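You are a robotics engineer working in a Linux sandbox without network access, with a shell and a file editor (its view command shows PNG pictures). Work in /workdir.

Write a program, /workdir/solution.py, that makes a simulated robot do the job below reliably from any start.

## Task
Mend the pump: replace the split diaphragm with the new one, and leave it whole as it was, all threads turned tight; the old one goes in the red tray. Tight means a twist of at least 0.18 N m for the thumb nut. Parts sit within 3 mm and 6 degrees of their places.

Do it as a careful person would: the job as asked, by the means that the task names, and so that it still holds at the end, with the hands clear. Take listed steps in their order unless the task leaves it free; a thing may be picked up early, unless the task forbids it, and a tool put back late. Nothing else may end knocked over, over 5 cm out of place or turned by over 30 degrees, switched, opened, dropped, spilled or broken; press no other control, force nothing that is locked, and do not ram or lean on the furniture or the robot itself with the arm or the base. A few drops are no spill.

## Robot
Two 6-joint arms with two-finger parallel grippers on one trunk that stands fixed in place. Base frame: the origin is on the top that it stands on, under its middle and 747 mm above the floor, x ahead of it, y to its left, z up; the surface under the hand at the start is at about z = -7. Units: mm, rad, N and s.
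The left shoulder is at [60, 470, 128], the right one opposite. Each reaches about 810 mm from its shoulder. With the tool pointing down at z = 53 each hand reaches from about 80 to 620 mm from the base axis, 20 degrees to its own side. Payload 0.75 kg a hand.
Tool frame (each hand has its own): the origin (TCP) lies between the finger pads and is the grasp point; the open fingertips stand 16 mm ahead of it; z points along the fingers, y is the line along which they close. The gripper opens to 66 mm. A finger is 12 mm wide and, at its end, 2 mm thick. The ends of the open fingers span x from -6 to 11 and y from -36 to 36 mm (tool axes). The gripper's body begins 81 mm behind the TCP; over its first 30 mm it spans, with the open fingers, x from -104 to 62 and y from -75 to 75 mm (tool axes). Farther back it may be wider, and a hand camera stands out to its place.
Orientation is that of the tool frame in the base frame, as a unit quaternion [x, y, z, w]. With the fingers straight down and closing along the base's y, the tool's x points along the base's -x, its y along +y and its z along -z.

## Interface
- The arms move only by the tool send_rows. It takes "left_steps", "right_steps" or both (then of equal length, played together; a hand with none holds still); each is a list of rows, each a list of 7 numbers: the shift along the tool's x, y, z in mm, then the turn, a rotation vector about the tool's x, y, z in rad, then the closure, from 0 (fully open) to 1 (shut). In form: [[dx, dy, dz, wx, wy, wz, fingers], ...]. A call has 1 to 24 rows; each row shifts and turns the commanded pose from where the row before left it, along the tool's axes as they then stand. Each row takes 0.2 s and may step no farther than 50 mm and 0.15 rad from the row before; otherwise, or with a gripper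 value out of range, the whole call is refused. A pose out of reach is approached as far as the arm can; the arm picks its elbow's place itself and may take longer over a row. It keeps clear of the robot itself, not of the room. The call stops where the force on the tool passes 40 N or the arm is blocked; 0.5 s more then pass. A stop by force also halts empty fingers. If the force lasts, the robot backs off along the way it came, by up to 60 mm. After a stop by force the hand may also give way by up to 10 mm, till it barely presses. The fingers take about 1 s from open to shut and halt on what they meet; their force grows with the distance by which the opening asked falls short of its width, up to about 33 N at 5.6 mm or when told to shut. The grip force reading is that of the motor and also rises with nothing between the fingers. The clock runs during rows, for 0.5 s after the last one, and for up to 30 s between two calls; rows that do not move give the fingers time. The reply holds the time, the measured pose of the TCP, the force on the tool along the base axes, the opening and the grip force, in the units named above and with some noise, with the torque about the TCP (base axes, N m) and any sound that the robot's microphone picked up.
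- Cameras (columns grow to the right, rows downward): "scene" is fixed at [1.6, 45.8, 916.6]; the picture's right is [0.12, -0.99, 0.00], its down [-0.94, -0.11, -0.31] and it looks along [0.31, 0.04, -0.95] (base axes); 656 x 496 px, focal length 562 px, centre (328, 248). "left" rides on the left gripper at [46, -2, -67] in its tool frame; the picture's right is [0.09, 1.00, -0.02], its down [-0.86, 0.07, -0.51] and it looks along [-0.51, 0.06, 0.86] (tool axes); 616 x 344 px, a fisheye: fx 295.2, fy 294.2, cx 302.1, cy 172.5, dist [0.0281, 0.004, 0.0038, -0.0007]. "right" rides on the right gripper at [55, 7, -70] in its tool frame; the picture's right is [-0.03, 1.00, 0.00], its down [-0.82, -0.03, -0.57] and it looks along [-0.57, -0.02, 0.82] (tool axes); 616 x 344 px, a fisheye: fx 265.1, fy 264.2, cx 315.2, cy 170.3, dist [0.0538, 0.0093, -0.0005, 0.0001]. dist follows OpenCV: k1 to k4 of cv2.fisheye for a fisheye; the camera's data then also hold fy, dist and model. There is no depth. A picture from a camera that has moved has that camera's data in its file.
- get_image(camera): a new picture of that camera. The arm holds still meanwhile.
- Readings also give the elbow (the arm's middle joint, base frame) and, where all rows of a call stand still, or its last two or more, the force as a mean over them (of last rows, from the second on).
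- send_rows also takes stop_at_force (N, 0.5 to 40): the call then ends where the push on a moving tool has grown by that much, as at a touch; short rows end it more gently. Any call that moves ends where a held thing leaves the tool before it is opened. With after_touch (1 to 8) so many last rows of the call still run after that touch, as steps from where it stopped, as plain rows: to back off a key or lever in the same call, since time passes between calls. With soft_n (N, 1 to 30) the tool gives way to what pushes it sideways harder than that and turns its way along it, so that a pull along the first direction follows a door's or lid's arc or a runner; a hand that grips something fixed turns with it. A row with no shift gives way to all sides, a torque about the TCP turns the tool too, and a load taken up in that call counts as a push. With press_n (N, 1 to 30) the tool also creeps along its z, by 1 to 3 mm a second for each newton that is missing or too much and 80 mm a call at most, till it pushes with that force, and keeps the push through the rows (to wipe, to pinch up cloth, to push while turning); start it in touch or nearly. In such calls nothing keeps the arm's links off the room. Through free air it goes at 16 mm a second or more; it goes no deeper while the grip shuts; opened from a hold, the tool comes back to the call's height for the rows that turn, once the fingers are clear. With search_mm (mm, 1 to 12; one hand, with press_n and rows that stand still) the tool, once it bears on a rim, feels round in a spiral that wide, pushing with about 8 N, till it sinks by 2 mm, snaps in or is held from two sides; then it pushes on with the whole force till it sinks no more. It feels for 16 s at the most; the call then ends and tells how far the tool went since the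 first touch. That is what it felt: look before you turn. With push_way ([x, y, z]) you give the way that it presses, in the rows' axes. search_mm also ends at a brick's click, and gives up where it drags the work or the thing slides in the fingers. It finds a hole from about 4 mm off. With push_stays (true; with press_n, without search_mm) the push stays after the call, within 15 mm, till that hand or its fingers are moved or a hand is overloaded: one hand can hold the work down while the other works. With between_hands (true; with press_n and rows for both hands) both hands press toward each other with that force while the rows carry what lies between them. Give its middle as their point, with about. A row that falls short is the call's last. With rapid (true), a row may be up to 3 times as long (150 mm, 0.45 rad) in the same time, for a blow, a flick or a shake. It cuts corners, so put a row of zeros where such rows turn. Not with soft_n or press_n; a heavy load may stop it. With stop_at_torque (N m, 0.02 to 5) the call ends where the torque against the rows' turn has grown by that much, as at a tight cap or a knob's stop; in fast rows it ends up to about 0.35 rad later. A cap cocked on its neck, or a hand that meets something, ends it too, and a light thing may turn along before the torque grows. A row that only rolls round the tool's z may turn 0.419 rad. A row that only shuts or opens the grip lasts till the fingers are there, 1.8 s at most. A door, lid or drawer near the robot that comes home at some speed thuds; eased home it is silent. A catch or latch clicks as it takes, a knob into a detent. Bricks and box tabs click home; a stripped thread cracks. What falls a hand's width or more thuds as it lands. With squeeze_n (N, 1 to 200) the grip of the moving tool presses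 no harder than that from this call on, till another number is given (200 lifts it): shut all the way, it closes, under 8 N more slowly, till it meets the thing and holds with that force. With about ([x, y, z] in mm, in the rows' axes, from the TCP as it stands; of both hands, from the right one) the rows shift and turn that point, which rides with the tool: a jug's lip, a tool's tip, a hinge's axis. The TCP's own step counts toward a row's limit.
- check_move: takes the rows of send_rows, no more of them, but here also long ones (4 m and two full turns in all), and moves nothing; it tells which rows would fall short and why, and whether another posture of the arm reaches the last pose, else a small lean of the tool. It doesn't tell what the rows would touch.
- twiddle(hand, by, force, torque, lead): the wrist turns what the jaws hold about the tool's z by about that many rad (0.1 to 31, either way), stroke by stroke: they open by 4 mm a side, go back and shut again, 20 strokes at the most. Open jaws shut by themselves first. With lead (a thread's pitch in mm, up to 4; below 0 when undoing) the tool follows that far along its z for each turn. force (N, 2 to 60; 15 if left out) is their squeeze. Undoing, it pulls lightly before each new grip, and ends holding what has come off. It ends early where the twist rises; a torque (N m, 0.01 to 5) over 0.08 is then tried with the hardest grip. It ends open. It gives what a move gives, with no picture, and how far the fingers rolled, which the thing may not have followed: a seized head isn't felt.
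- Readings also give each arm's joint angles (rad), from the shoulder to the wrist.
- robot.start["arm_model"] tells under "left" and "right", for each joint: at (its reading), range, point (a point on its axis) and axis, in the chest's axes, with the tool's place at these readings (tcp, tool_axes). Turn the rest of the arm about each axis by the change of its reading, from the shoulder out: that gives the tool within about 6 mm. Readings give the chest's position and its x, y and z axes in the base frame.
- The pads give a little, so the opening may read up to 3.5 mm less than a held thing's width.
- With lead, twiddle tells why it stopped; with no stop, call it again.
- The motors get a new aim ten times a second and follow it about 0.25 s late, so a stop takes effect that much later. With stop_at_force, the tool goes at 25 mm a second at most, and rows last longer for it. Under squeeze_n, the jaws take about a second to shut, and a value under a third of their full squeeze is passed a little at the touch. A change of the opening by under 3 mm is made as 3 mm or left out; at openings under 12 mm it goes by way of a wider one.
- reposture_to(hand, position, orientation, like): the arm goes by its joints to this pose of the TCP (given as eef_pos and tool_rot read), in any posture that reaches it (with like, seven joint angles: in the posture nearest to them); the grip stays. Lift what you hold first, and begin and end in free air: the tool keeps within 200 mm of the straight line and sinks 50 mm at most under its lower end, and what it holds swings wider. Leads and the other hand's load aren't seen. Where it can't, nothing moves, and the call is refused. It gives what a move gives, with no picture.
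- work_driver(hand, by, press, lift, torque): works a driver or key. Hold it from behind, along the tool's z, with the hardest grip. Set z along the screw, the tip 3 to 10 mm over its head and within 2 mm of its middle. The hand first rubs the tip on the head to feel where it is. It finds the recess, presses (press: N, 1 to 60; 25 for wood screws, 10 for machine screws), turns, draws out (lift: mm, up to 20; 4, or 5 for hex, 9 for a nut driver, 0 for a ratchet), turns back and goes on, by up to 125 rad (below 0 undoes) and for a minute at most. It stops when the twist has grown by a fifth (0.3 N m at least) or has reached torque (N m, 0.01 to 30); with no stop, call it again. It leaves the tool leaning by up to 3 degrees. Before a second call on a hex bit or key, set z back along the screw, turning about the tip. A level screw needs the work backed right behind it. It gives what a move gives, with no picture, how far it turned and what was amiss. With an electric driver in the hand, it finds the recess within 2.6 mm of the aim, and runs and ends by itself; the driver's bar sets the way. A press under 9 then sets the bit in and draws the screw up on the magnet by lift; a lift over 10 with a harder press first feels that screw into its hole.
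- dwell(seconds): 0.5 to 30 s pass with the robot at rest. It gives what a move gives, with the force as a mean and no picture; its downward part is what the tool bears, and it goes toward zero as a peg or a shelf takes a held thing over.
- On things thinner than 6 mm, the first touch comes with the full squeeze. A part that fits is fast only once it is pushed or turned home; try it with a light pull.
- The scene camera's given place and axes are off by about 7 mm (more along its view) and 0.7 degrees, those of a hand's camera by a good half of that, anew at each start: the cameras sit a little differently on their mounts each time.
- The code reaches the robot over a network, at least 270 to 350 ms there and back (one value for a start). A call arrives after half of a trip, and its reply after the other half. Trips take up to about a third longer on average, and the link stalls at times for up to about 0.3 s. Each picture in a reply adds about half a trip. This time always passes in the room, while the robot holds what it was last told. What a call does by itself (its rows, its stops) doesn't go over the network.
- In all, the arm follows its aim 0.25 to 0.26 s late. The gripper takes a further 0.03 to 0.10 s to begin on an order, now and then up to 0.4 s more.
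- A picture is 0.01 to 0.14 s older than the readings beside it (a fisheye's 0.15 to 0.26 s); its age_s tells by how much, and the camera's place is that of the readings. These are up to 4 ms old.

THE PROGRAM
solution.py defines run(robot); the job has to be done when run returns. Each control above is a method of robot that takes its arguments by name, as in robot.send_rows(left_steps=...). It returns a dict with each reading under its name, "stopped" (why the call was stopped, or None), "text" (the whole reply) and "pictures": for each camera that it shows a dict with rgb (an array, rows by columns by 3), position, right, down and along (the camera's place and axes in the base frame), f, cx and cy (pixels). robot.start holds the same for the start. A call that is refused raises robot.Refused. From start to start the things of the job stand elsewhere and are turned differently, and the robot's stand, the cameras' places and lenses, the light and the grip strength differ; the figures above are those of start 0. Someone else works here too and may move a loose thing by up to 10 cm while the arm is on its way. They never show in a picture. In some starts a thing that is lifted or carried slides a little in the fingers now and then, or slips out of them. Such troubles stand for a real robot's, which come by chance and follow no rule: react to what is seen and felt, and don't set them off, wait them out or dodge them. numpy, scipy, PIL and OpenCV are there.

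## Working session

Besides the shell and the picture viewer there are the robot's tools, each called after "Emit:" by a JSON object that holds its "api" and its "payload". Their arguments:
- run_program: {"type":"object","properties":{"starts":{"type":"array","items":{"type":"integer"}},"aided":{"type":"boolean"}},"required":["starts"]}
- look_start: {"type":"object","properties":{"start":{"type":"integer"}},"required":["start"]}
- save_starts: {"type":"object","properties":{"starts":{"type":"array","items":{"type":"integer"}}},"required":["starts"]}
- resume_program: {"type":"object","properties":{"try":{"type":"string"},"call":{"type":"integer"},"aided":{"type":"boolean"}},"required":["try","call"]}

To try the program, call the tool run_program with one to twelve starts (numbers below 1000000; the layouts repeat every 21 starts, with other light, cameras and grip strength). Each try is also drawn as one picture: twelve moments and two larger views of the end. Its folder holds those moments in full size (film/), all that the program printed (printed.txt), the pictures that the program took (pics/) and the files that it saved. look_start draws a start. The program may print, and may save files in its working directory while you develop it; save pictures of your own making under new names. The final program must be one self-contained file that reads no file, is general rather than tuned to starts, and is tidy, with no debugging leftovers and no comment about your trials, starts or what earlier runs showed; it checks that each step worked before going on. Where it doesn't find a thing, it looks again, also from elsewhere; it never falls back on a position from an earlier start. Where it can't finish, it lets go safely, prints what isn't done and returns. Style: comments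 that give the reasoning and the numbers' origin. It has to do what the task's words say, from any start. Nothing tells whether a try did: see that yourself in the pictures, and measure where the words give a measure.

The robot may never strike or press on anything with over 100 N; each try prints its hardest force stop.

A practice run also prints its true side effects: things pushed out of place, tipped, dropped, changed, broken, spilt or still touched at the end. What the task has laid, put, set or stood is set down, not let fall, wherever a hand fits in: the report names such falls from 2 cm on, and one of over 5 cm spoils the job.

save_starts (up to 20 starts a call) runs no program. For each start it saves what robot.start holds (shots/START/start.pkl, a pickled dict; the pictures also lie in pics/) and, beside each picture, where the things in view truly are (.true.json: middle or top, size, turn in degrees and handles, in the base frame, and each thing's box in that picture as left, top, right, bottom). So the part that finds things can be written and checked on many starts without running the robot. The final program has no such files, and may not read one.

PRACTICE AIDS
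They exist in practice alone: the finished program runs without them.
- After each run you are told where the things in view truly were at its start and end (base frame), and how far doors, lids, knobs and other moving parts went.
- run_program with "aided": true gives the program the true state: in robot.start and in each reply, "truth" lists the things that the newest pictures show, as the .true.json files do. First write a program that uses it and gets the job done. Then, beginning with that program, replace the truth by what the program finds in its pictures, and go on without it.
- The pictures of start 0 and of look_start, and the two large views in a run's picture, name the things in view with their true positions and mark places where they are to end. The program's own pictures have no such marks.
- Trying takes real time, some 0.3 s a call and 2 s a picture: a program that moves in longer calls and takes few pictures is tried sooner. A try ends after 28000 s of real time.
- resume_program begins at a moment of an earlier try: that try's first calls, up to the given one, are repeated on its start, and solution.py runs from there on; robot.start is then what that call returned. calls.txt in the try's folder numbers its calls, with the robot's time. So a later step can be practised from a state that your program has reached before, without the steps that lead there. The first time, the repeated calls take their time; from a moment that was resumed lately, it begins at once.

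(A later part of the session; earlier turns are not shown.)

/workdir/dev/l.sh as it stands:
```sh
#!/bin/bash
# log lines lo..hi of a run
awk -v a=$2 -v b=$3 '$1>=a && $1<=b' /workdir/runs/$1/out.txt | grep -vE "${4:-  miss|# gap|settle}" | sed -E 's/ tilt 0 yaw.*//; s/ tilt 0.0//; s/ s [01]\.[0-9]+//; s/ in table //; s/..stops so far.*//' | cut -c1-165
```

```bash
cd /workdir; bash dev/l.sh 077_start757 228 239 "see (near|cover)"; echo ...; bash dev/l.sh 077_start757 274 279 "see (near|cover)"; echo ...;  bash dev/l.sh 077_start757 305 412 "  miss|# gap|see (near|cover)" | grep -vE "^3(3[1-9]|4[0-9]|5[0-9]|8[0-9]|9[0-9]) [0-9]"
```

```text
228    see far nut 0.95 |u| 0.3 at [273.9  63.   57.2] yaw -20.5 in pump [68.  0. 65.] 
228 # gap [0.6 0.9 2.6]
229 517.5s r home_in<settle 8 [272.2  63.1  71.1] F [ 4.8 11.4  2.9] Mz -0.01 w 40.3 hold 18.3  
229       miss [-1.  -0.2 -5.6] dq [  2.3   2.9  13.   -2.2 -10.   -0.6] bias [-10.   -6.9 -12.2  21.4  -0.   -6.7] q [1.2, 0.89, 0.65, -0.02, 1.58, 2.71]
229 # gap [1.  0.3 5.6]
230 520.0s r home_in<settle 8 [273.1  63.   77.3] F [-2.  -5.1 -0.2] Mz 0.0 w 40.3 hold 17.6  
230       miss [-0.1 -0.4  0.6] dq [ 0.9 -7.1 11.6 -2.7 -7.3  4.4] bias [-10.3  -4.  -15.8  21.5   1.9  -8.4] q [1.2, 0.88, 0.64, -0.02, 1.58, 2.72]
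230 # gap [ 0.1  0.3 -0.6]
230 # gap [ 0.1  0.3 -0.6]
230 # spin 20.5 4.1 4.41
231 521.7s r open<pinch 2 [273.5  63.   77.4] F [ 0.8 -0.7  0.3] Mz 0.02 w 23.0 hold 18.0  
232 526.2s r roll<turn 18 [274.9  63.3  77.7] F [ -2.5 -10.4  -0.8] Mz 0.0 w 22.8 hold 16.5  
233 528.5s r open<strokes 2 [274.5  63.1  77.7] F [ -4.4 -10.   -2.9] Mz -0.05 w 40.8 hold 17.7  
234 531.7s r roll<strokes 11 [273.   65.1  80.8] F [ 0.6 -1.5  1.9] Mz -0.01 w 40.8 hold 17.3  
235    see far nut 0.99 |u| 0.9 at [274.1  64.2  57.7] yaw -20.1 in pump [68.   0.  65.5] 
235 # gap [ 0.7 -0.6 -3.8]
236 534.8s r home_in<settle 8 [274.   64.7  74.1] F [ 4.2 11.3  3.6] Mz 0.02 w 40.8 hold 17.4  
236       miss [ 0.4  0.2 -3.1] dq [ 0.9  6.2 -1.4 -3.9 -1.7  3. ] bias [-10.7  -6.5 -15.3  23.    2.6  -9.6] q [1.2, 0.9, 0.61, -0.02, 1.6, 2.72]
236 # gap [-0.4 -0.2  3.1]
237 537.2s r home_in<settle 8 [274.   64.4  79.5] F [ -6.2 -17.   -3.3] Mz 0.04 w 40.8 hold 17.7  
237       miss [ 0.4 -0.2  2.2] dq [-1.1 -4.9  2.2  1.1 -0.7 -4. ] bias [-10.3  -4.5 -16.1  22.6   2.8  -8. ] q [1.2, 0.89, 0.61, -0.02, 1.6, 2.71]
237 # gap [-0.4  0.1 -2.2]
238 539.7s r home_in<settle 8 [273.7  65.2  82.1] F [ -6.8 -20.2  -3.2] Mz -0.01 w 40.8 hold 17.7  
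238       miss [-0.   0.5  4.9] dq [  1.3   0.3 -16.7  -2.8  12.5   6. ] bias [-10.8  -4.7  -9.4  23.7  -2.2 -10.4] q [1.2, 0.9, 0.59, -0.02, 1.62, 2.72]
238 # gap [-0.  -0.6 -4.9]
238 # gap [-0.  -0.6 -4.9]
238 # FAILED something is in the way of the right hand
239 542.2s r move<back_off 8 [271.3  66.7 144.2] F [4.  9.3 0.4] Mz 0.05 w 40.8 hold 17.0  
239       miss [-2.2  1.6  2.1] dq [ 4.7 -3.8  0.7 -0.3 -4.7  4.1] bias [-13.6  -2.4  -9.8  23.9   0.6 -12.9] q [1.21, 0.81, 0.55, -0.02, 1.66, 2.72]
...
274 625.2s r roll<strokes 14 [272.8  65.9  81. ] F [-1.8 -3.   2. ] Mz 0.03 w 40.8 hold 21.5  
275    see far nut 0.97 |u| 0.8 at [274.6  65.1  58.6] yaw -20.1 in pump [68.  0. 66.] 
275 # gap [ 0.9 -0.4 -3.2]
276 628.3s r home_in<settle 8 [272.4  65.8  75.8] F [ -4.9 -13.5  -3.9] Mz 0.05 w 40.8 hold 20.9  
276       miss [-1.2  0.3 -2.2] dq [ 2.2  5.  -2.4 -0.   1.9  2.9] bias [-8.7 -6.4 -3.  16.  -2.5 -4.2] q [1.2, 0.91, 0.58, -0.02, 1.62, 2.75]
276 # gap [ 1.3 -0.3  2.2]
277 630.8s r home_in<settle 8 [273.   64.8  75.6] F [ -6.1 -14.8  -4.2] Mz 0.02 w 40.8 hold 22.3  
277       miss [-0.6 -0.7 -2.4] dq [ 0.7  5.9 -3.5 -0.2  6.1 -1.1] bias [-9.  -7.7 -1.6 16.1 -4.9 -3.8] q [1.2, 0.92, 0.58, -0.02, 1.62, 2.74]
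277 # gap [0.7 0.8 2.4]
278 633.2s r home_in<settle 8 [273.3  66.   82.7] F [ -7.5 -19.2  -3.2] Mz 0.05 w 40.8 hold 20.8  
278       miss [-0.4  0.3  4.8] dq [ 1.  -6.6 -3.3 -0.1  3.4  0.9] bias [-9.4 -5.1  0.8 16.1 -6.3 -4.2] q [1.2, 0.9, 0.58, -0.02, 1.62, 2.75]
278 # gap [ 0.4 -0.4 -4.8]
278 # gap [ 0.4 -0.4 -4.8]
278 # FAILED something is in the way of the right hand
279 635.7s r move<back_off 8 [271.6  66.6 143. ] F [ 7.6 21.1  5.4] Mz 0.01 w 40.8 hold 21.6  
279       miss [-1.6  0.9  0.3] dq [  3.3   6.5 -13.5  -0.3   8.7   2.6] bias [-11.4  -9.    8.9  16.3 -11.5  -5.7] q [1.21, 0.83, 0.52, -0.02, 1.68, 2.75]
...
305    see far nut 0.86 |u| 0.5 at [275.1  64.   59.2] yaw -19.5 tilt 0.7 in pump [68.7 -0.4 65.8] 
306 708.4s l move<reach_for 6 [275.9  63.5  95.5] F [ 0.6 -2.2  2.4] Mz 0.05 w 41.0 hold 19.0  
307    see far nut 0.93 |u| 0.7 at [274.8  63.8  59.1] yaw -19.1 tilt 0.8 in pump [68.5 -0.3 65.6] 
308 710.8s l move<reach_for 5 [276.1  64.4  77.4] F [-1.1  2.6  0.3] Mz 0.01 w 41.0 hold 19.2  
309 713.4s l home_in<settle 8 [275.8  64.6  78.2] F [-2.8  4.8 -0.5] Mz -0.04 w 41.0 hold 19.3  
310 714.7s l open<strokes 2 [275.8  64.6  78.2] F [-2.3  5.5 -0.4] Mz 0.01 w 41.0 hold 20.6  
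311 715.8s l roll<strokes 1 [275.9  64.3  78.2] F [ 3.1 -4.1  2.4] Mz 0.05 w 41.0 hold 19.7  
312    see far nut 0.96 |u| 1.8 at [274.9  63.9  59.3] yaw -19.1 in pump [68.3  0.1 65.9] 
312 # spin 0.0 4.4 4.93
313 718.1s l open<pinch 2 [275.6  64.   77.4] F [ 2.  -4.5  3.1] Mz 0.03 w 23.3 hold 19.5  
314 722.8s l roll<turn 19 [275.   63.6  77.7] F [ 0.7 -0.4  0.7] Mz 0.01 w 22.8 hold 20.4  
315 724.3s l open<strokes 2 [275.   63.6  77.7] F [-1.5  1.3  0. ] Mz 0.04 w 40.8 hold 19.7  
316 727.5s l roll<strokes 11 [274.7  64.3  77.6] F [-1.1  2.7  1.5] Mz 0.05 w 40.8 hold 19.6  
317    see far nut 0.89 |u| 0.5 at [275.3  64.5  60.2] yaw -18.9 in pump [68.   0.  66.8] 
317 # spin 4.4 4.3 5.17
318 729.8s l open<pinch 2 [274.8  63.6  77.7] F [ 0.6 -2.7  1.9] Mz 0.01 w 22.8 hold 19.1  
319 734.2s l roll<turn 18 [275.3  63.7  77.6] F [-1.2  1.2  7.1] Mz -0.03 w 22.8 hold 18.9  
320 736.1s l open<strokes 2 [275.6  63.7  77.5] F [ 1.4 -1.8  0.9] Mz 0.05 w 40.8 hold 19.9  
321 739.1s l roll<strokes 11 [274.6  64.1  77.6] F [-1.7  4.7  0.6] Mz 0.0 w 40.8 hold 19.4  
322    see far nut 0.99 |u| 0.3 at [275.5  63.9  60.1] yaw -18.7 in pump [68.  -0.  66.7] 
322 # spin 8.7 4.3 5.31
323 741.4s l open<pinch 2 [274.5  63.8  77.6] F [-0.3  0.3  2.4] Mz 0.01 w 23.0 hold 19.3  
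324 745.9s l roll<turn 18 [275.3  63.9  77.6] F [-0.5 -0.7  6.2] Mz -0.04 w 23.0 hold 19.0  
325 747.4s l open<strokes 2 [275.3  63.9  77.6] F [-2.9  5.1 -0.9] Mz -0.02 w 41.0 hold 19.4  
326 750.4s l roll<strokes 11 [274.9  64.5  77.6] F [-2.5  6.2 -0.7] Mz 0.02 w 41.0 hold 19.0  
327    see far nut 0.96 |u| 0.4 at [275.7  63.9  60. ] yaw -18.7 in pump [68.   0.  66.7] 
327 # spin 13.0 4.3 5.26
328 752.8s l open<pinch 2 [274.7  64.   77.6] F [-0.7 -0.2  1.5] Mz -0.01 w 23.5 hold 19.5  
329 754.2s l roll<turn 2 [275.3  63.6  77.4] F [0.  0.3 4.9] Mz -0.03 w 23.5 hold 18.4  
330 757.0s l move<lift 8 [274.8  63.5  91.3] F [ 1.6 -2.   0. ] Mz 0.03 w 0.0 hold 1.3 stopped in row 8 (left hand): the held thing left the tool; the commanded pose
330 # FAILED the left hand has run into something or lost its grip
345    see far nut 0.96 |u| 0.3 at [275.   64.   59.8] yaw -18.7 in pump [68.   0.  66.5] 
345    see far nut 0.86 |u| 0.8 at [274.9  63.6  59.4] yaw -18.7 in pump [67.5  0.1 66. ] 
345    see far nut 0.96 |u| 0.3 at [274.9  63.5  59.4] yaw -18.7 in pump [67.5  0.3 66.1] 
345    see far nut 0.96 |u| 1.8 at [275.2  63.2  58. ] yaw -18.8 tilt 0.2 in pump [67.8 -0.1 64.7] 
345    see far nut 0.86 |u| 1.2 at [275.   63.6  59.3] yaw -18.8 tilt 0.7 in pump [67.6  0.3 66. ] 
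345    see far nut 0.96 |u| 0.2 at [275.1  63.6  59.3] yaw -18.8 tilt 0.9 in pump [67.6  0.3 66. ] 
345    see far nut 0.96 |u| 0.8 at [274.9  63.9  59.9] yaw -18.8 tilt 0.7 in pump [67.4  0.5 66.6] 
345    see far nut 0.86 |u| 0.6 at [275.   63.7  59.3] yaw -18.8 tilt 0.7 in pump [67.5  0.4 66. ] 
345    see far nut 0.96 |u| 0.2 at [275.   63.7  59.4] yaw -18.8 tilt 0.8 in pump [67.6  0.4 66.1] 
345    see far nut 0.93 |u| 2.3 at [274.6  64.4  61.5] yaw -18.8 tilt 0.8 in pump [66.9  0.9 68.3] 
345    see far nut 0.86 |u| 2.0 at [275.   63.7  59.5] yaw -18.8 tilt 0.6 in pump [67.5  0.4 66.2] 
345    see far nut 0.96 |u| 0.2 at [275.   63.7  59.5] yaw -18.8 tilt 0.7 in pump [67.5  0.3 66.2] 
345 # on pins far nut 0.93 [67.6  0.3 66. ]
345 # team far nut left 58.75 31.2 4.45 0.0 0.55 [-55.1 -11.8  60. ]
345 # team far nut left 58.75 31.2 4.45 0.0 0.55 [-55.1 -11.8  60. ]
349    see far nut 0.97 |u| 1.5 at [275.   63.5  59.5] yaw -18.8 tilt 0.9 in pump [67.6  0.2 66.2] 
351    see far nut nan |u| 0.0 at [275.4  63.7  59.3] yaw -18.9 tilt 1.5 in pump [67.7  0.4 65.8] 
357    see far nut 0.89 |u| 0.3 at [275.4  64.   59.5] yaw -18.8 tilt 1.5 in pump [67.7  0.4 65.8] 
359    see far nut 0.93 |u| 0.6 at [275.5  63.9  59.5] yaw -19.3 tilt 1.3 in pump [67.6  0.2 65.8] 
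360 831.7s l move<reach_for 6 [275.3  64.   77.5] F [ 1.1 -2.6  1.5] Mz -0.01 w 40.6 hold 19.9  
361 833.0s l open<strokes 2 [275.2  64.   77.5] F [ 0.6 -2.6  1. ] Mz 0.04 w 40.6 hold 21.0  
362 835.3s l roll<strokes 7 [275.2  65.   76. ] F [ 1.3 -2.7  2. ] Mz -0.06 w 40.6 hold 20.3  
363    see far nut 0.96 |u| 1.3 at [275.8  63.8  60.1] yaw -19.2 in pump [67.8  0.1 66.5] 
364 838.5s l home_in<settle 8 [277.   65.4  77.8] F [-3.1  7.7 -1.3] Mz -0.02 w 40.6 hold 21.4  
365 840.9s l home_in<settle 8 [277.7  64.4  79.3] F [0.1 2.6 0.9] Mz -0.02 w 40.6 hold 21.3  
366 843.4s l home_in<settle 8 [276.4  63.4  79. ] F [-3.   6.3 -1.5] Mz -0.01 w 40.6 hold 20.5  
366 # spin 0.0 4.2 5.74
367 845.0s l open<pinch 2 [275.5  63.5  78.8] F [ 0.6 -0.4  1.9] Mz 0.03 w 22.8 hold 20.7  
368 846.3s l roll<turn 18 [277.3  65.2  78.7] F [ 1.   2.3 -1.6] Mz 0.07 w 23.3 hold 0.9 stopped in row 2 (left hand): the torque grew by the amount asked; the comma
369 848.1s r press<turn 5 [150.3  86.   74.2] F [-0.7  5.6 16.3] Mz 0.07 w 0.0   
370 850.7s l move<lift 8 [274.9  66.4  84.4] F [  1.   -0.9 -10.1] Mz 0.0 w 23.3 hold 18.6  
371 852.6s l move<lift 5 [277.5  66.3  79.7] F [ 2.2 -1.4  0.7] Mz -0.03 w 23.0 hold 15.4  
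371 # FAILED the far nut does not come up with the fingers
372 854.0s l open<free_hands 2 [277.1  65.2  79.6] F [ 3.2 -4.9 -0.5] Mz 0.02 w 38.9 hold 16.5  
373 856.5s l move<back_off 8 [275.8  66.  141.4] F [ 0.1  0.4 -4.1] Mz -0.01 w 38.9 hold 16.2  
374 858.3s r press<back_off 5 [150.2  84.7  74.4] F [ 1.7 -5.8 -3.7] Mz 0.17 w 0.0   
375 859.9s r open<back_off 2 [150.1  85.   74.5] F [-0.2  5.6 -0.3] Mz -0.18 w 6.0   
376 862.3s r move<back_off 8 [124.1  68.5 129.1] F [ 0.3 -2.4 -4. ] Mz 0.1 w 6.0   
377 868.2s r go<rest 24 [ 326.8 -479.9  304. ] F [7.9 0.8 5.4] Mz 0.0 w 6.0   
378 871.0s r go<rest 10 [ 259.9 -581.   220.8] F [ 4.9 -4.4  4.7] Mz 0.02 w 6.0   
379 873.1s l open<looks_at 2 [275.8  66.  141.4] F [-0.1  0.3 -4.3] Mz 0.01 w 66.0   
385    see far nut 0.87 |u| 0.8 at [275.8  66.3  60.3] yaw -18.6 in pump [68.   0.  66.7] 
385    see far nut 0.92 |u| 0.7 at [275.5  66.   60.2] yaw -17.3 in pump [67.1  0.5 66.6] 
385    see far nut 0.87 |u| 1.4 at [275.6  66.1  60.1] yaw -17.3 in pump [66.9  0.5 66.5] 
385    see far nut 0.91 |u| 2.2 at [275.4  65.5  58.3] yaw -17.5 tilt 1.7 in pump [66.9 -0.2 64.7] 
385    see far nut 0.93 |u| 1.3 at [275.7  65.9  59.7] yaw -17.5 tilt 1.1 in pump [67.   0.3 66.1] 
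385    see far nut 0.87 |u| 1.0 at [275.6  65.9  59.7] yaw -17.5 tilt 1.4 in pump [66.9  0.2 66.2] 
385    see far nut 0.89 |u| 1.1 at [275.8  66.1  60.2] yaw -17.5 tilt 1.1 in pump [67.1  0.5 66.7] 
385    see far nut 0.94 |u| 0.5 at [275.6  66.   59.8] yaw -17.5 tilt 0.9 in pump [67.   0.3 66.2] 
385    see far nut 0.87 |u| 1.0 at [275.6  66.   59.8] yaw -17.5 tilt 1.1 in pump [66.9  0.3 66.2] 
385    see far nut 0.87 |u| 2.1 at [276.3  66.6  62.2] yaw -17.5 tilt 1.1 in pump [67.4  1.1 68.6] 
385    see far nut 0.93 |u| 2.0 at [275.7  65.9  60. ] yaw -17.5 tilt 1.1 in pump [67.   0.3 66.5] 
385    see far nut 0.87 |u| 1.0 at [275.6  65.9  60. ] yaw -17.5 tilt 1.4 in pump [67.   0.3 66.4] 
385 # on pins far nut 0.9 [66.9  0.2 66.2]
385 # team far nut left 52.75 36.27 4.45 0.0 0.55 [-55.  -11.8  59.9]
385 # team far nut left 52.75 36.27 4.45 0.0 0.55 [-55.  -11.8  59.9]
391    see far nut nan |u| 0.0 at [275.6  65.9  59.7] yaw -17.5 tilt 1.4 in pump [66.9  0.2 66.2] 
393    see far nut nan |u| 0.0 at [275.7  65.9  59.9] yaw -17.4 tilt 1.4 in pump [66.9  0.2 66.1] 
400    see far nut 0.84 |u| 0.2 at [275.9  65.9  60.1] yaw -17.4 tilt 1.5 in pump [67.   0.2 66.2] 
401 927.8s l move<reach_for 6 [277.   67.7  99.1] F [ 0.8 -2.1  0.8] Mz -0.01 w 41.0 hold 17.8  
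402    see far nut 0.88 |u| 0.8 at [276.1  65.8  59.9] yaw -17.4 tilt 1.6 in pump [66.9  0.3 65.9] 
403 930.4s l move<reach_for 6 [276.5  67.2  77.3] F [-1.9  3.8 -1.6] Mz 0.03 w 41.0 hold 18.8  
404 933.1s l home_in<settle 8 [276.6  66.9  79.1] F [ 0.5 -1.8  2.8] Mz -0.01 w 41.0 hold 18.4  
405 934.4s l open<strokes 2 [276.3  66.5  79.1] F [ 1.2 -2.6  2.3] Mz -0.01 w 41.0 hold 18.5  
406 935.6s l roll<strokes 2 [276.7  66.2  79.1] F [ 0.8 -2.6  1.8] Mz -0.04 w 41.0 hold 19.5  
407    see far nut 0.88 |u| 3.1 at [276.5  65.8  60.5] yaw -17.4 in pump [67.5  0.4 66.5] 
407 # spin 0.0 4.2 5.32
408 937.8s l open<pinch 2 [276.2  66.5  79.1] F [-0.3  1.3  1. ] Mz 0.04 w 22.8 hold 17.8  
409 939.2s l roll<turn 18 [278.   68.6  78.8] F [ 3.5 -3.2  4. ] Mz 0.06 w 23.0 hold 1.7 stopped in row 3 (left hand): the torque grew by the amount asked; the comma
410 941.1s r press<turn 5 [148.6  85.7  70.5] F [ 0.8 13.7 15.2] Mz -0.07 w 0.0   
411 943.6s l move<lift 8 [275.1  68.8  85.5] F [  0.1  -1.8 -11.1] Mz 0.0 w 22.8 hold 17.9  
412 945.5s l move<lift 5 [278.2  67.5  80.1] F [ 4.1 -6.  -2.7] Mz 0.0 w 22.8 hold 14.2  
412 # FAILED the far nut does not come up with the fingers
```

```bash
cd /workdir; sed -n 95,328p src/50_arm.py
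```

```text
    def corrected(self, q, read):
        """Where the tool truly is when the joints read q and the tool's pose reads `read`."""
        key = self.world[self.side + " joints"].tobytes() + q.tobytes()
        if self._correction[0] != key:
            self._correction = key, self.true_chain(q)[0] @ inv(self.chain(q)[0])
        return self._correction[1] @ read @ from_six(self.world[self.side + " play"])

    @property
    def pose(self):
        return self.corrected(self.q, self.read)

    @property
    def mount(self):
        return self.stated_mount @ from_six(self.world[self.side + " mount"])

    def balls(self, q, width=None):
        """The hand and forearm at a stack of joint readings, as balls in the base frame."""
        T, J = self.true_chain(np.atleast_2d(q))
        finger = FINGER_BALLS + [0, (self.width if width is None else width) / 2, 0, 0]
        hand = np.vstack([finger, finger * [1, -1, 1, 1], [*carry(self.stated_mount, [0, 0, -10]), 15], BODY_BALLS])
        places = carry(T, hand[:, :3])
        to_elbow = J[:, None, 3:, 3] * np.sign(self.axes[3] @ (self.pivots[2] - self.pivots[4]))
        places = np.hstack([places, places[:, -1:] + FOREARM[:, :1] * to_elbow])
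        return np.dstack([places, np.broadcast_to(np.r_[hand[:, 3], FOREARM[:, 1]], places.shape[:2])])

    def whole(self, q):
        """The arm's balls with the upper arm's, which rises to a corner 6 cm behind the elbow."""
        balls = self.balls(q)[0]
        return np.vstack([balls, np.linspace([*self.pivots[1], 40], 2.4 * balls[-1] - 1.4 * balls[-2], 10)])

    def solve(self, poses, near=None, planning=False):
        """The joint readings at which the tool truly is at each pose, and which are in reach. Plans
        keep some reach to spare, for a closer look will shift them."""
        errors = self.world[self.side + " joints"]
        poses = at(*-errors[6:]) @ np.reshape(poses, (-1, 4, 4))
        if near is None:                                  # a middling posture, swung round to the pose
            near = np.tile(MIDDLING, (len(poses), 1))
            near[:, 0] = self.bearing(poses[:, :3, 3]) * np.sign(self.axes[0, 2])
            rest = self.chain(near)[0].swapaxes(1, 2)[:, :2, :3] @ poses[:, :3, :2]
            near[:, 5] = np.arctan2(rest[:, 0, 1] - rest[:, 1, 0], rest[:, 0, 0] + rest[:, 1, 1]) * self.rolling[5]
        q = np.atleast_2d(near) + errors[:6]
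        for _ in range(14):
            now, J = self.chain(q)
            miss = np.c_[(poses - now)[:, :3, 3], np.cross(now[:, :3, :3], poses[:, :3, :3], axis=1).sum(2) / 2]
            step = np.linalg.solve(J + 1e-9 * np.eye(6), miss[..., None])[..., 0]
            longest = np.abs(step).max(1)
            q = q + step / np.maximum(1, longest / 0.4)[:, None]
            if longest.max() < 1e-4:
                break
        q = wrap(q - errors[:6])
        # A nearly straight elbow or wrist makes the arm hard to aim, so those are kept bent.
        low = np.maximum(self.limits[:, 0], [-np.pi, -np.pi, 0.43, -1.42, 0.18, -np.pi])
        high = np.minimum(self.limits[:, 1], [np.pi, np.pi, np.pi, 1.42, np.pi, np.pi])
        margin = np.array([0.07, 0.07, 0.12, 0.12, 0.12, 0.25]) if planning else 0.02
        fits = np.all((q > low + margin) & (q < high - margin), 1) & (longest < 1e-3)
        # The robot lets the gripper's rail come no nearer to the shoulder, as check_move tells.
        rail = carry(poses, BODY_BALLS[:12, :3])
        return q, fits & np.all((self.radius(rail) > 131 + 6 * planning) | (rail[..., 2] > 220), 1)

    def joints_for(self, T, near=None):
        q, ok = self.solve(T, near)
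        if not ok[0]:
            raise Failed("a pose is out of reach")
        return q[0]

    def bearing(self, point):
        """The heading from the shoulder to a point."""
        return np.arctan2(point[..., 1] - self.pivots[0, 1], point[..., 0] - self.pivots[0, 0])

    def radius(self, point):
        """How far out from the shoulder a point is."""
        return np.linalg.norm(point[..., :2] - self.pivots[0, :2], axis=-1)

    def look(self):
        picture = self.world.photograph(self.robot, self.side)
        self.read = picture.read @ inv(self.stated_mount)
        return picture

    def slack(self, q):
        """Half of the band within which friction holds each joint; the shoulder's grows with reach."""
        return STICK + 4e-5 * self.radius(self.chain(q)[0][:3, 3]) * SHOULDER

    def lead(self, q, edge):
        """How far the aims must be ahead of q; edge is where in its band each joint is (-1 to 1)."""
        return self.bias + (edge - SHOULDER) * self.slack(q)

    def forget_aim(self):
        """The robot has set the commanded pose to the measured one."""
        self.aim, self.bias, self.pressing = self.q.copy(), 0.01 * SHOULDER, False
        self.edge = SHOULDER - self.bias / self.slack(self.q)

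    def send(self, aims, **options):
        """Plays joint aims, one row for each, or more where a row can't be that long."""
        rows, last = [], self.chain(self.aim)[0]
        for aim in aims:
            T = self.chain(aim)[0]
            step = to_six(inv(last) @ T)
            n = int(max(np.linalg.norm(step[:3]) / 49, np.linalg.norm(step[3:]) / 0.148)) + 1
            rows += [np.r_[rot(step[3:] * i / n).T @ step[:3], step[3:]] / n for i in range(n)]
            last = T
        return self.send_rows(rows, aims[-1], **options)

    def send_rows(self, rows, aim, **options):
        """Plays rows. A stop that was not asked for, or the loss of the load, fails the step."""
        for i in range(0, len(rows), 24):
            steps = {self.side + "_steps": [np.r_[row, self.closure].round(6).tolist() for row in rows[i:i + 24]]}
            if self.other.pressing:                       # rows of zeros keep its push alive
                steps[self.other.side + "_steps"] = [[0.0] * 6 + [self.other.closure]] * len(rows[i:i + 24])
            reply = self.robot.send_rows(**steps, **options)
            self.heard += " ".join(line for line in reply["text"].splitlines() if "heard" in line)
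            self.take(reply)
            self.other.take(reply)
            self.shake()
            log("call", self, dict(steps, **options), reply)  #DEV
            if reply["stopped"]:
                break
        self.aim = np.array(aim)
        for arm in (self, self.other):
            if "now the measured one" in reply["text"] or not arm.pressing and (
                    arm is not self or np.abs(arm.aim - arm.q).max() > 0.25):
                arm.forget_aim()
        if self.load and self.closure == 1 and (self.width < EMPTY or "left the tool" in (reply["stopped"] or "")):
            name, T = self.load, self.world.pose(self.load)
            self.world.put(name, "table", at(*T[:2, 3], 0, heading(T)))
            raise Failed(f"the {name} slipped out of the fingers")
        if reply["stopped"] and not options:
            raise Failed(f"the {self.side} hand has run into something or lost its grip")
        return reply

    def press(self, force):
        """Bears down with the fingertips. The aims are set off joint by joint, by torque over
        stiffness; an aim that merely lay lower would push a leaning hand sideways as hard."""
        T, J = self.chain(self.q)
        lever = J[2] + np.cross(J[3:].T, TIP * T[:3, 2])[:, 2]
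        give = -force * lever / 1000 / STIFFNESS
        self.edge = np.clip(give / 0.005, -1, 1)
        aim = self.q + give + self.lead(self.q, self.edge)
        self.pressing = True
        reply = self.send(np.linspace(self.aim, aim, 5)[[1, 2, 3, 4, 4]])
        self.pressing &= force > 0
        return reply

    def play(self, path, learn=0.6):
        """Takes the joints along a path, leading each by its friction, and learns from the miss."""
        aims, first, last, edge = [], self.q, self.q, self.edge
        for q in path:
            edge = np.where(abs(q - last) > 0.0004, np.sign(q - last), edge)
            aims.append(q + self.lead(q, edge))
            last = q
        # Left at the edge of its band a joint creeps on, so the aims ease off at the end.
        self.edge = np.clip(edge, -0.5, 0.5)
        reply = self.send(aims + [aims[-1], last + self.lead(last, self.edge)])
        if learn:
            stuck = (abs(edge) == 1) & (abs(self.q - first) < 0.3 * abs(last - first))
            self.bias = self.bias + np.clip(learn * (last - self.q), -0.02, 0.02) + 0.001 * stuck * edge
        log("move", self, last)  #DEV
        return reply

    def route(self, poses, step):
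        """Joint readings along a way through the poses that swings round the shoulder, close in."""
        path, first = [self.q], self.pose
        for T in poses:
            ends, goal = np.array([first, T])[:, :3, 3], self.joints_for(T)
            n = int(max(np.linalg.norm(ends[1] - ends[0]) / step, np.abs(goal - path[-1])[3:].max() / 0.13)) + 1
            radii = self.radius(ends)
            arc, radius, z = np.linspace(*np.c_[radii * self.bearing(ends), radii, ends[:, 2]], n + 1)[1:].T
            bearing = arc / radius
            between = np.linspace(path[-1], goal, n + 1)[1:]
            stops = self.true_chain(between)[0]
            stops[:, :3, 3] = np.c_[self.pivots[0, :2] + radius[:, None] * np.c_[np.cos(bearing), np.sin(bearing)], z]
            exact, ok = self.solve(stops, between)
            path += [*np.where((ok & (abs(exact - between)[:, 5] < 1.5))[:, None], exact, between), goal]
            first = T
        return path[1:-1]                                 # each corner is there twice, so it isn't cut

    def move(self, *poses, step=25.0, **options):
        """A move through the poses; the end is right to within a millimetre or two."""
        return self.play(self.route(poses, step), **options)

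    def downward(self, q):
        """The turn of the shoulder that lowers the tool by 1 mm."""
        return SHOULDER / -self.chain(q)[1][2, 1]

    def sink(self, depth):
        """Lowers the tool by the shoulder alone, so that no other joint jumps; returns how far it went."""
        height = self.pose[2, 3]
        self.play([self.q + part * depth * self.downward(self.q) for part in (0.3, 0.6, 1)], learn=0)
        return height - self.pose[2, 3]

    def touch_down(self, gap):
        """Sinks until something bears the tool or its load; tells whether that was about `gap` lower."""
        stalls = 0
        while gap > -10 and stalls < 2:                   # far out, friction alone can stall the shoulder
            step = self.sink(np.clip(gap + 1, 4.5, 9) + 7 * stalls)
            gap, stalls = gap - step, stalls + (step < 2)
            if step < 2 and gap < 6:
                return True
        return False

    def is_at(self, goal, points, side):
        miss = np.subtract(*carry(self.chain(np.array([self.q, goal]))[0], points))
        log("gap", -miss.ravel())  #DEV
        return np.hypot(miss[:, 0], miss[:, 1]).max() < side and abs(miss[:, 2].mean()) < max(side, 1.3)

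    def home_in(self, goal, points, side, tries):
        """Brings the joints to goal more finely than nudges can. A joint at rest breaks loose with a
        jump worth 2 mm, so all take the same run-up from above, until its end has been learnt."""
        T, J = self.chain(goal)
        J = J[:3] + np.cross(J[3:].T, T[:3, :3] @ points.mean(0)).T
        away = RUN_UP.copy()
        away[3:5] = np.linalg.solve(J[:2, 3:5], -J[:2] @ away)
        for _ in range(tries):
            self.play([goal + part * away for part in (0.5, 1, 1, 0.65, 0.3, 0)], learn=0.4)
            if self.is_at(goal, points, side):
                break

    def settle(self, T, within):
        """Brings the fingertips to where they would be with the tool at T."""
        goal, tips = self.joints_for(T, self.q), np.array([[0, 0, TIP]])
        if not self.is_at(goal, tips, within):
            self.home_in(goal, tips, within, 3)
            if not self.is_at(goal, tips, 4.5):           # twice a free joint's jump
                raise Failed(f"something is in the way of the {self.side} hand")

    def roll(self, angle, speed=0.4, **options):
        """Turns the last joint alone; positive is anticlockwise seen from above."""
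        n = int(abs(angle) / speed) + 1
        return self.send_rows([[0, 0, 0, 0, 0, -angle / n]] * n, self.aim + angle * self.rolling, **options)

    def open(self, width=WIDEST):
        self.closure = float(np.clip(1 - width / WIDEST, 0, 1))
        return self.send_rows(np.zeros((2, 6)), self.aim)
```

```bash
cd /workdir; ls runs/077_start757/ov | awk -F. '$1>=320 && $1<=415' | tr '\n' ' '; echo; ls runs/077_start757/pics | wc -l; ls runs/077_start757/pics | grep png | sed -n '80,130p' | tr '\n' ' '; sed -n 120,260p src/60_hand.py
```

```text
0322.jpg 0327.jpg 0341.jpg 0343.jpg 0345.jpg 0349.jpg 0351.jpg 0357.jpg 0359.jpg 0363.jpg 0381.jpg 0383.jpg 0385.jpg 0391.jpg 0393.jpg 0400.jpg 0402.jpg 0407.jpg 
248
351_left.png 356_left.png 362_left.png 367_left.png 372_left.png 387_left.png 389_left.png 391_left.png 396_right.png 398_right.png 404_left.png 406_left.png 410_left.png 429_left.png 431_left.png 433_left.png 440_right.png 442_right.png 449_left.png 451_left.png 456_left.png 472_left.png 474_left.png 476_left.png 483_right.png 485_right.png 492_left.png 494_left.png 500_left.png 516_left.png 518_left.png 520_left.png 527_right.png 529_right.png 536_left.png 538_left.png 542_left.png 559_left.png 561_left.png 563_left.png 569_right.png 571_right.png 578_left.png 580_left.png 584_left.png 
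    def fold_away(self):
        """To rest while nothing is known of the room: in toward the shoulder first, then round."""
        goal = self.joints_for(self.resting)
        folded = np.r_[self.q[0], goal[1:]]
        self.play([*np.linspace(self.q, folded, 7)[1:], *np.linspace(folded, goal, 13)[1:]])

    def views(self, point, distances, slant=(0, 0.75)):
        """Pictures of a point: from the handiest place, then each from a place unlike the others."""
        asides = (-0.9, 0.9) if self.load else (0,)       # a load hides the middle of the picture
        tools = [(leaning(self.bearing(point) + way, lean, roll), unit(np.array([-0.3, aside, 0.95])))
                 for way in np.radians(np.arange(0, 360, 45)) for lean in (0.1, 0.3, 0.55, 0.8)
                 for roll in np.arange(-np.pi, 3, np.pi / 8) for aside in asides]
        tools = [(R, R @ sight) for R, sight in tools if slant[0] <= np.arccos(-(R @ sight)[2]) < slant[1]]
        weights, been = np.array([0, 0, 0, 2.5, 2.5, 1]), []
        for distance in distances:
            poses = np.array([frame(R, point - R @ self.mount[:3, 3] - distance * sight) for R, sight in tools])
            q, ok = self.solve(poses, planning=True)
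            ok &= poses[:, 2, 3] > self.world.table + 95  # over what isn't known yet, such as a cloth
            if ok.any():
                ok[ok] = self.clearance(q[ok]) > 2 * MARGIN
            if ok.any():
                merit = -0.2 * abs(q - self.q)[:, 5] - 3 * (1 + poses[:, 2, 2])
                if been:
                    merit += np.minimum(cdist(q * weights, np.array(been) * weights).min(1), 1.5)
                self.go(poses[np.where(ok, merit, -np.inf).argmax()])
                been.append(self.q)
                yield self.look()

    def watch(self, name):
        """Looks at a thing, or at the pump if it is part of that; fails if it has been moved."""
        name = "pump" if name in self.world.on("pump") else name
        picture, was = self.look(), self.world.pose(name)
        if self.load:
            self.check_load(picture)
        # Close up, few of the pump's edges may show; where it has gone, under 0.3 of them seem to.
        if not (self.world.recognise(picture, name) or name == "pump" and self.world.see_whole(picture, name) > 0.4):
            self.world.lost.add(name)
            raise Failed(f"the {name} is not where it was")
        change = inv(was) @ self.world.pose(name)
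        if np.hypot(*change[:2, 3]) > 20 or np.linalg.norm(rotvec(change[:3, :3])) > 0.2:
            raise Failed(f"the {name} has moved")
        return picture

    def grip(self, name):
        return inv(self.pose) @ self.world.pose(name)

    def opening_for(self, name):
        return min(WIDEST, self.world.handle(name)[0] + PLAY)

    def reach_for(self, name, grasp, width, within=1.4):
        """Comes in along the fingers to a pose given in a thing's frame, looking on the way."""
        def target(back):
            return self.drawn_back(self.world.pose(name) @ grasp, back)

        self.open(width)
        self.go(target(70))
        self.watch(name)
        self.move(target(22), step=12)
        self.watch(name)
        if width == WIDEST:                               # the cover leaves the fingers only 3 mm a side
            self.settle(target(22), 1.2)
        self.move(target(0), step=6)
        if (self.pose - target(0))[2, 3] > 8:             # a free move ends within 5 mm
            raise Failed(f"the fingers have come down on the {name}")
        self.settle(target(0), within)

    def pinch(self, name):
        self.open(0)
        if name in self.world.on("pump"):
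            self.world.loosen("pump", shift=1.5, turn=0.015)
        give = np.inf if "diaphragm" in name else 5       # rubber squashes; the pads give by up to 3.5 mm
        if self.width < EMPTY or not -give < self.width - self.world.handle(name)[0] < 3:
            self.world.lost |= {name} - set(self.world.on("pump"))
            raise Failed(f"the fingers have missed the {name}")

    def take_hold(self, name, grasp):
        """Shuts on a part, and tells how it will sit in the hand: the pads centre and square it."""
        grip, planned = self.grip(name), inv(grasp)[:3, :3]
        if PARTS[name].is_round:                          # its y may as well be the line of the fingers
            spin = rot([0, 0, np.arctan2(-grasp[0, 1], grasp[1, 1])])
            grip[:3, :3], planned = grip[:3, :3] @ spin, planned @ spin
        self.pinch(name)
        grip[1, 3] = inv(grasp)[1, 3]
        return frame(rot(rotvec(grip[:3, :3] @ planned.T) * [0, 1, 0]) @ planned, grip[:3, 3])

    def lift(self, name, grip):
        """Draws what the fingers hold straight up, off its pins or its seat."""
        world, start, before, in_pump = self.world, self.pose, self.world.remember(), name in self.world.on("pump")
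        self.heard = self.other.heard = ""

        def popped():
            return "pop" in self.heard + self.other.heard

        # The soft joints make 0.6 N of each mm, and a push fit may take 25 N.
        for pull in (25,) if not in_pump else (14, 26, 38, 50) if name in PUSH_FITS else (16,):
            if pull > 25 and not popped():
                self.other.press(HOLD_DOWN + pull / 5)
            self.move(self.within_reach(at(z=pull) @ start), step=3, learn=0)
            if self.pose[2, 3] - start[2, 3] > 9:
                break
        is_free, slid = self.pose[2, 3] - start[2, 3] > 7 and self.width > EMPTY, 0.0
        if is_free:
            world.put(name, self.side, grip, shift=(1, 0.3), lift=0.5, tilt=0.01,
                      turn=0.02 * (not PARTS[name].is_round))
            picture = self.look()
            self.check_load(picture)
            # What has slid toward the tips is taken afresh, unless it would not find its pins again.
            slid = (self.grip(name) - grip)[2, 3]
            is_free = slid < 4 or in_pump and world.in_pump(name)[2] > PARTS[name].entry
            if in_pump and is_free:
                world.loosen("pump", shift=1.5, turn=0.015)
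                is_free = popped() or name == "cover" or world.has_stayed_down(picture, name)
        if not is_free:
            world.recall(before)
            if self.width > EMPTY:
                self.move(at(z=max(slid, 0)) @ start, step=3, learn=0)
            raise Failed(f"the {name} does not come up with the fingers")
        world.lost.discard(name)
        self.draw_clear()

    def draw_clear(self):
        """Rises with the load until that is above the table, and above the pump if it is over that."""
        foot = self.world.in_pump(self.load)
        over_pump = self.load != "pump" and abs(foot[0]) < 100 and abs(foot[1]) < 50
        height = self.world.table + (STUD_TOP * self.world.size + MARGIN if over_pump else 25)
        rise = height - self.world.pose(self.load)[2, 3]
        if rise > 0:
            self.move(self.within_reach(at(z=rise) @ self.pose), step=8)

    def check_load(self, picture):
        """Sees where the load is in the fingers: as before, slid down between the pads, or pushed askew.
        One picture can't tell these well apart, so the plainest that fits is taken."""
        world, name = self.world, self.load
        world.loosen(name, shift=(0.15, 0.03), lift=0.1)
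        before = world.remember()
        best, kept = world.see_whole(picture, name), world.remember()
        for shift, lift, tilt in ((0.4, 4, 0.02), (3, 3, 0.12)):
            if best < 0.85:
                world.recall(before)
                world.loosen(name, shift=(shift, 0.1), lift=lift, tilt=(0, tilt))
```

```bash
cd /workdir; sed -n 466,741p src/70_job.py
```

```text
    def take_off(self, name):
        world = self.world
        if name in HOLDS and name in world.on("pump"):
            hand, grasp = self.hold_for(name)
            grip = self.unscrew(hand, name) if name in STUDS else hand.take_hold(name, grasp)
            self.stubborn.add(name)
            hand.lift(name, grip)
            self.end_hold(hand.other)
            if name != "old diaphragm":
                hand.set_down(self.parking(name, {hand, self.fitter(name)}))
        elif world.distance(world.points(name), set(world.all_of("pump")) - {name}).min() < 25:
            # It sits loose in the pump, or has fallen where it is in the way.
            if not self.park(name, self.fitter(name)) and name in world.on("pump"):
                raise Failed(f"no hand can get at the {name}")

    def look_inside(self):
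        """Only with the cover off does it show which end of the pump is which."""
        world, hand = self.world, self.fitter("lever")
        hand.open()

        def turn_round():
            for name in ("pump", "cover"):
                world.lay(name, world.pose(name) @ at(yaw=np.pi), 2)

        def share(picture, turn):
            memory = world.remember()
            if turn:
                turn_round()
            found = sum(world.see(picture, name) for name in ("pump", "keeper", "lever"))
            world.recall(memory)
            return found

        for picture in hand.views(carry(world.pose("pump"), [0, 0, DECK]), (220, 200, 240)):
            lead = share(picture, True) - share(picture, False)
            if lead > 0.6:
                turn_round()
                if self.taken_from is not None:
                    self.taken_from = self.taken_from @ at(yaw=np.pi)
            if abs(lead) > 0.6:
                return
        world.lost.add("pump")
        raise Failed("the pump's works are not to be seen")

    def throw_out(self, name):
        world = self.world
        self.find("tray")
        places = [world.pose("tray") @ at(x, y, 4) for x in (0, -18, 18) for y in (0, -10, 10)]
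        hand = next((hand for hand in self.hands if hand.load), None)
        if hand and hand.choose_place(places) is None:
            hand.set_down(self.parking(name, self.hands))
        if not (hand and hand.load):
            hand = self.nearest(places[0][:3, 3])
            self.fetch(hand, name, places[0])
        hand.other.rest()
        hand.set_down(places, "tray")
        self.find("tray")
        self.find_lost()
        if (abs(inv(world.pose("tray")) @ world.pose(name))[:2, 3] > (45, 35)).any():
            raise Failed(f"the {name} has missed the tray")

    def line_up(self, hand, name, yaw, offset):
        """Brings the load to hover just over its pins, by what the camera shows of both."""
        world, part = self.world, PARTS[name]
        entry = at(*np.r_[part.seat[:2], part.entry] * world.size + [*offset, 0], yaw)
        for tries in (2, 3, 3, 3):
            q = hand.joints_for(world.pose("pump") @ entry @ inv(hand.grip(name)))
            q = q - HOVER * hand.downward(q)
            holes = carry(hand.grip(name), np.outer(part.holes, [world.size, 0, 0]))
            if tries > 2 and hand.is_at(q, holes, 0.6):
                return
            hand.home_in(q, holes, 0.5, tries)
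            picture = hand.look()
            hand.check_load(picture)
            if name != "cover":                           # that hides the pump
                world.recognise(picture, "pump", enough=0.55)

    def insert(self, hand, name):
        """Gets the load started on its pins."""
        world, part = self.world, PARTS[name]
        yaws = ALL_ROUND if part.is_round else np.zeros(1)
        poses = turned(world.seat(name), yaws) @ inv(hand.grip(name))
        rating = hand.rate(poses, hand.opening_for(name), ())
        if name in STUDS:                                 # start where the wrist has most of a turn left
            rating = np.where(rating > -np.inf, -abs(hand.solve(poses)[0] @ hand.rolling - 2.5), rating)
        else:                                             # the camera sees most looking along the pump
            rating += 2 * np.cos(yaws)
        if rating.max() == -np.inf:
            raise Failed(f"the {hand.side} hand can't bring the {name} to its place")
        yaw = yaws[rating.argmax()]

        def over(height):
            return world.pose("pump") @ at(*np.r_[part.seat[:2], height] * world.size, yaw) @ inv(hand.grip(name))

        def come_over():
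            hand.go(hand.within_reach(over(STUD_TOP + MARGIN)))
            picture, was = hand.look(), world.seat(name)
            hand.check_load(picture)
            seen = name != "cover" and world.recognise(picture, "pump", enough=0.55)
            return seen and np.linalg.norm((world.seat(name) - was)[:3, 3]) < 10

        if name == "cover" or not come_over():            # the load hides the pump, or that has been moved
            self.find("pump", enough=0.55)
            come_over()
        hand.move(over(part.entry + 8), step=8)
        for offset in PROBES:
            self.line_up(hand, name, yaw, offset)
            log("probe", offset, world.in_pump(name))  #DEV
            hand.sink(world.size * (world.in_pump(name)[2] - part.entry) + 5)
            if name in STUDS and world.in_pump(name)[2] > part.entry - 2.5:
                hand.press(3)                             # turning under a light push, it finds the stud
                hand.roll(-3.0, speed=0.24)
                hand.press(0)
            log("sunk", world.in_pump(name) - [0, 0, part.entry])  #DEV
            if world.in_pump(name)[2] < part.entry - (1.2 if name in PUSH_FITS else 2.5):
                return over
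            hand.sink(-8)
            hand.move(over(part.entry + 8))
            world.loosen("pump", shift=0.4, turn=0.003)
        world.lost.add("pump")
        raise Failed(f"the {name} does not go over its pins")

    def let_go(self, hand, name):
        self.world.loosen("pump", shift=1.5, turn=0.015)
        hand.press(0)
        hand.open(hand.opening_for(name))
        hand.back_off(60)

    def bring(self, name):
        """Fetches a part and starts it on its pins."""
        hand = self.fitter(name)
        hand.other.rest()
        if name == "cover" or name in STUDS:              # these hide their studs, so look beforehand
            hand.open()
            for x in STUDS.values() if name == "cover" else [STUDS[name]]:
                for picture in hand.views(carry(self.world.pose("pump"), [0.7 * x, 0, ROOF]), (140, 140), (0, 0.3)):
                    if self.world.recognise(picture, "pump") and name in STUDS:
                        self.world.see(picture, "pump")
        self.fetch(hand, name, self.world.seat(name))
        return hand, self.insert(hand, name)

    def slide_on(self, name):
        hand, over = self.bring(name)
        hand.move(over(PARTS[name].seat[2] + 1), step=3, learn=0)
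        hand.touch_down(self.world.in_pump(name)[2] - PARTS[name].seat[2])
        log("down", self.world.in_pump(name))  #DEV
        if self.world.in_pump(name)[2] > PARTS[name].seat[2] + 2.5:
            raise Failed(f"the {name} does not go all the way down")
        self.world.put(name, "pump", at(*PARTS[name].seat), shift=0.5, turn=0.008)
        self.let_go(hand, name)

    def snap_on(self, name):
        world = self.world

        def pushed_home(hand, forces):
            for force in forces:
                if "snap" not in hand.heard:
                    hand.press(force)
            return "snap" in hand.heard

        hand = self.fitter(name)
        hand.heard = ""
        if name not in world.on("pump"):
            hand, _ = self.bring(name)
            grip = hand.grip(name)
            world.put(name, "pump", at(*PARTS[name].seat), shift=0.1)
            world.loosen("pump", shift=3, turn=0.02)      # the push may drag it along
            if not pushed_home(hand, (5, 10, 15)):
                world.recognise(hand.look(), "pump", enough=0.55)
                log("skid", (hand.pose @ grip - world.seat(name))[:3, 3])  #DEV
                if np.hypot(*(hand.pose @ grip - world.seat(name))[:2, 3]) > (8 if name == "keeper" else 4):
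                    world.put(name, hand.side, grip, shift=(1, 0.3), lift=1, tilt=(0, 0.05))
                    raise Failed(f"the {name} has skidded off its seat")
            self.let_go(hand, name)
        if "snap" not in hand.heard:
            # The pads slide before a tight one snaps, so the tips push on its top, astride any stem.
            top, width = (13.5, 0) if name == "keeper" else (10.4, 13)
            grasps = at(z=top + 10 - PARTS[name].tips) @ self.grasps(name)
            hand.reach_for(name, grasps[hand.rate(world.pose(name) @ grasps, width, [name]).argmax()], width)
            hand.touch_down(8)
            snapped = pushed_home(hand, (10, 18, 22, 26))
            proud = (carry(hand.pose, [0, 0, TIP]) - world.pose(name)[:3, 3])[2] - top * world.size
            log("proud", proud)  #DEV
            hand.back_off(60)
            world.loosen("pump", shift=1.5, turn=0.015)
            if not snapped and not -2 < proud < 1.5:
                raise Failed(f"the {name} does not snap home")

    def screw_on(self, name):
        world = self.world
        if name not in world.on("pump"):
            hand, _ = self.bring(name)
            world.thread(name, THREAD, 1.2)
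            self.let_go(hand, name)
        hand, _ = self.hold_for(name)                     # or the nut would take the light pump round
        twist = self.tighten(hand, name)
        hand.open(hand.opening_for(name))
        hand.back_off()
        world.thread(name, 0.5, 1.5)
        hand.watch(name)
        self.end_hold(hand.other)
        log("tight", twist, world.raised(name))  #DEV
        if twist < FIRM or world.raised(name) > 2:
            raise Failed(f"the {name} does not come tight")

    # ------------------------------------------------------------ the whole

    def steps(self):
        return [("find the things", self.survey),
                ("get both hands to the pump", self.get_ready),
                *((f"take the {name} off", partial(self.take_off, name)) for name in (*STUDS, "cover")),
                ("look into the pump", self.look_inside),
                *((f"take the {name} out", partial(self.take_off, name))
                  for name in ("keeper", "lever", "old diaphragm")),
                ("put the old diaphragm in the tray", partial(self.throw_out, "old diaphragm")),
                ("fit the new diaphragm", partial(self.snap_on, "new diaphragm")),
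                ("fit the lever", partial(self.slide_on, "lever")),
                ("fit the keeper", partial(self.snap_on, "keeper")),
                ("fit the cover", partial(self.slide_on, "cover")),
                *((f"screw the {name} tight", partial(self.screw_on, name)) for name in STUDS),
                ("put the pump back", self.put_back)]

    def free_hands(self):
        """After a mishap: lets go of what is fast, sets down what is loose, and draws back."""
        for hand in sorted(self.hands, key=lambda hand: hand.pressing):
            if hand.load:
                hand.draw_clear()
            elif not hand.is_resting:
                if hand.closure == 1 and hand.width > EMPTY:
                    hand.open(hand.width + PLAY)
                hand.back_off(60)
        for hand in sorted(self.hands, key=lambda hand: bool(hand.load)):
            if hand.load:                                 # not just here, in case something lies below
                self.bare &= np.linalg.norm(GROUND - hand.pose[:2, 3], axis=2) > 30
                hand.set_down(self.parking(hand.load, [hand]))

    def attempt(self, step, search=True):
        """Does a step, starting it afresh after each mishap. Returns what stopped it, if anything."""
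        troubles = []
        for hand in self.hands:
            hand.mishaps = ()
        while len(troubles) < 8 and all(troubles.count(trouble) < 5 for trouble in troubles):
            try:
                if troubles:
                    self.free_hands()
                if search:
                    self.find_lost()
                step()
                return None
            except (Failed, self.robot.Refused) as error:
                log("FAILED", error)  #DEV
                troubles.append(str(error))
                self.world.loosen("pump", shift=2.5, turn=0.02)
                if "nowhere" not in troubles[-1]:         # the step's part may be anywhere now
                    self.world.lost.update(getattr(step, "args", ()))
                for hand in self.hands:
                    hand.mishaps += (hand.q,)
        return troubles[-1]

    def work(self, steps):
        for i, (title, step) in enumerate(steps):
            log("step", self, title)  #DEV
            trouble = self.attempt(step)
            if trouble:
                print(f"Could not {title}: {trouble}.")
                print("Not done:", "; ".join(title for title, _ in steps[i:]))
                self.attempt(self.free_hands, search=False)
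                break
        else:
            print("The pump is mended, both nuts are tight, and the old diaphragm is in the tray.")
        for hand in self.hands:
            self.attempt(hand.rest, search=False)


def run(robot):
    job = Job(robot)
    job.work(job.steps())
```

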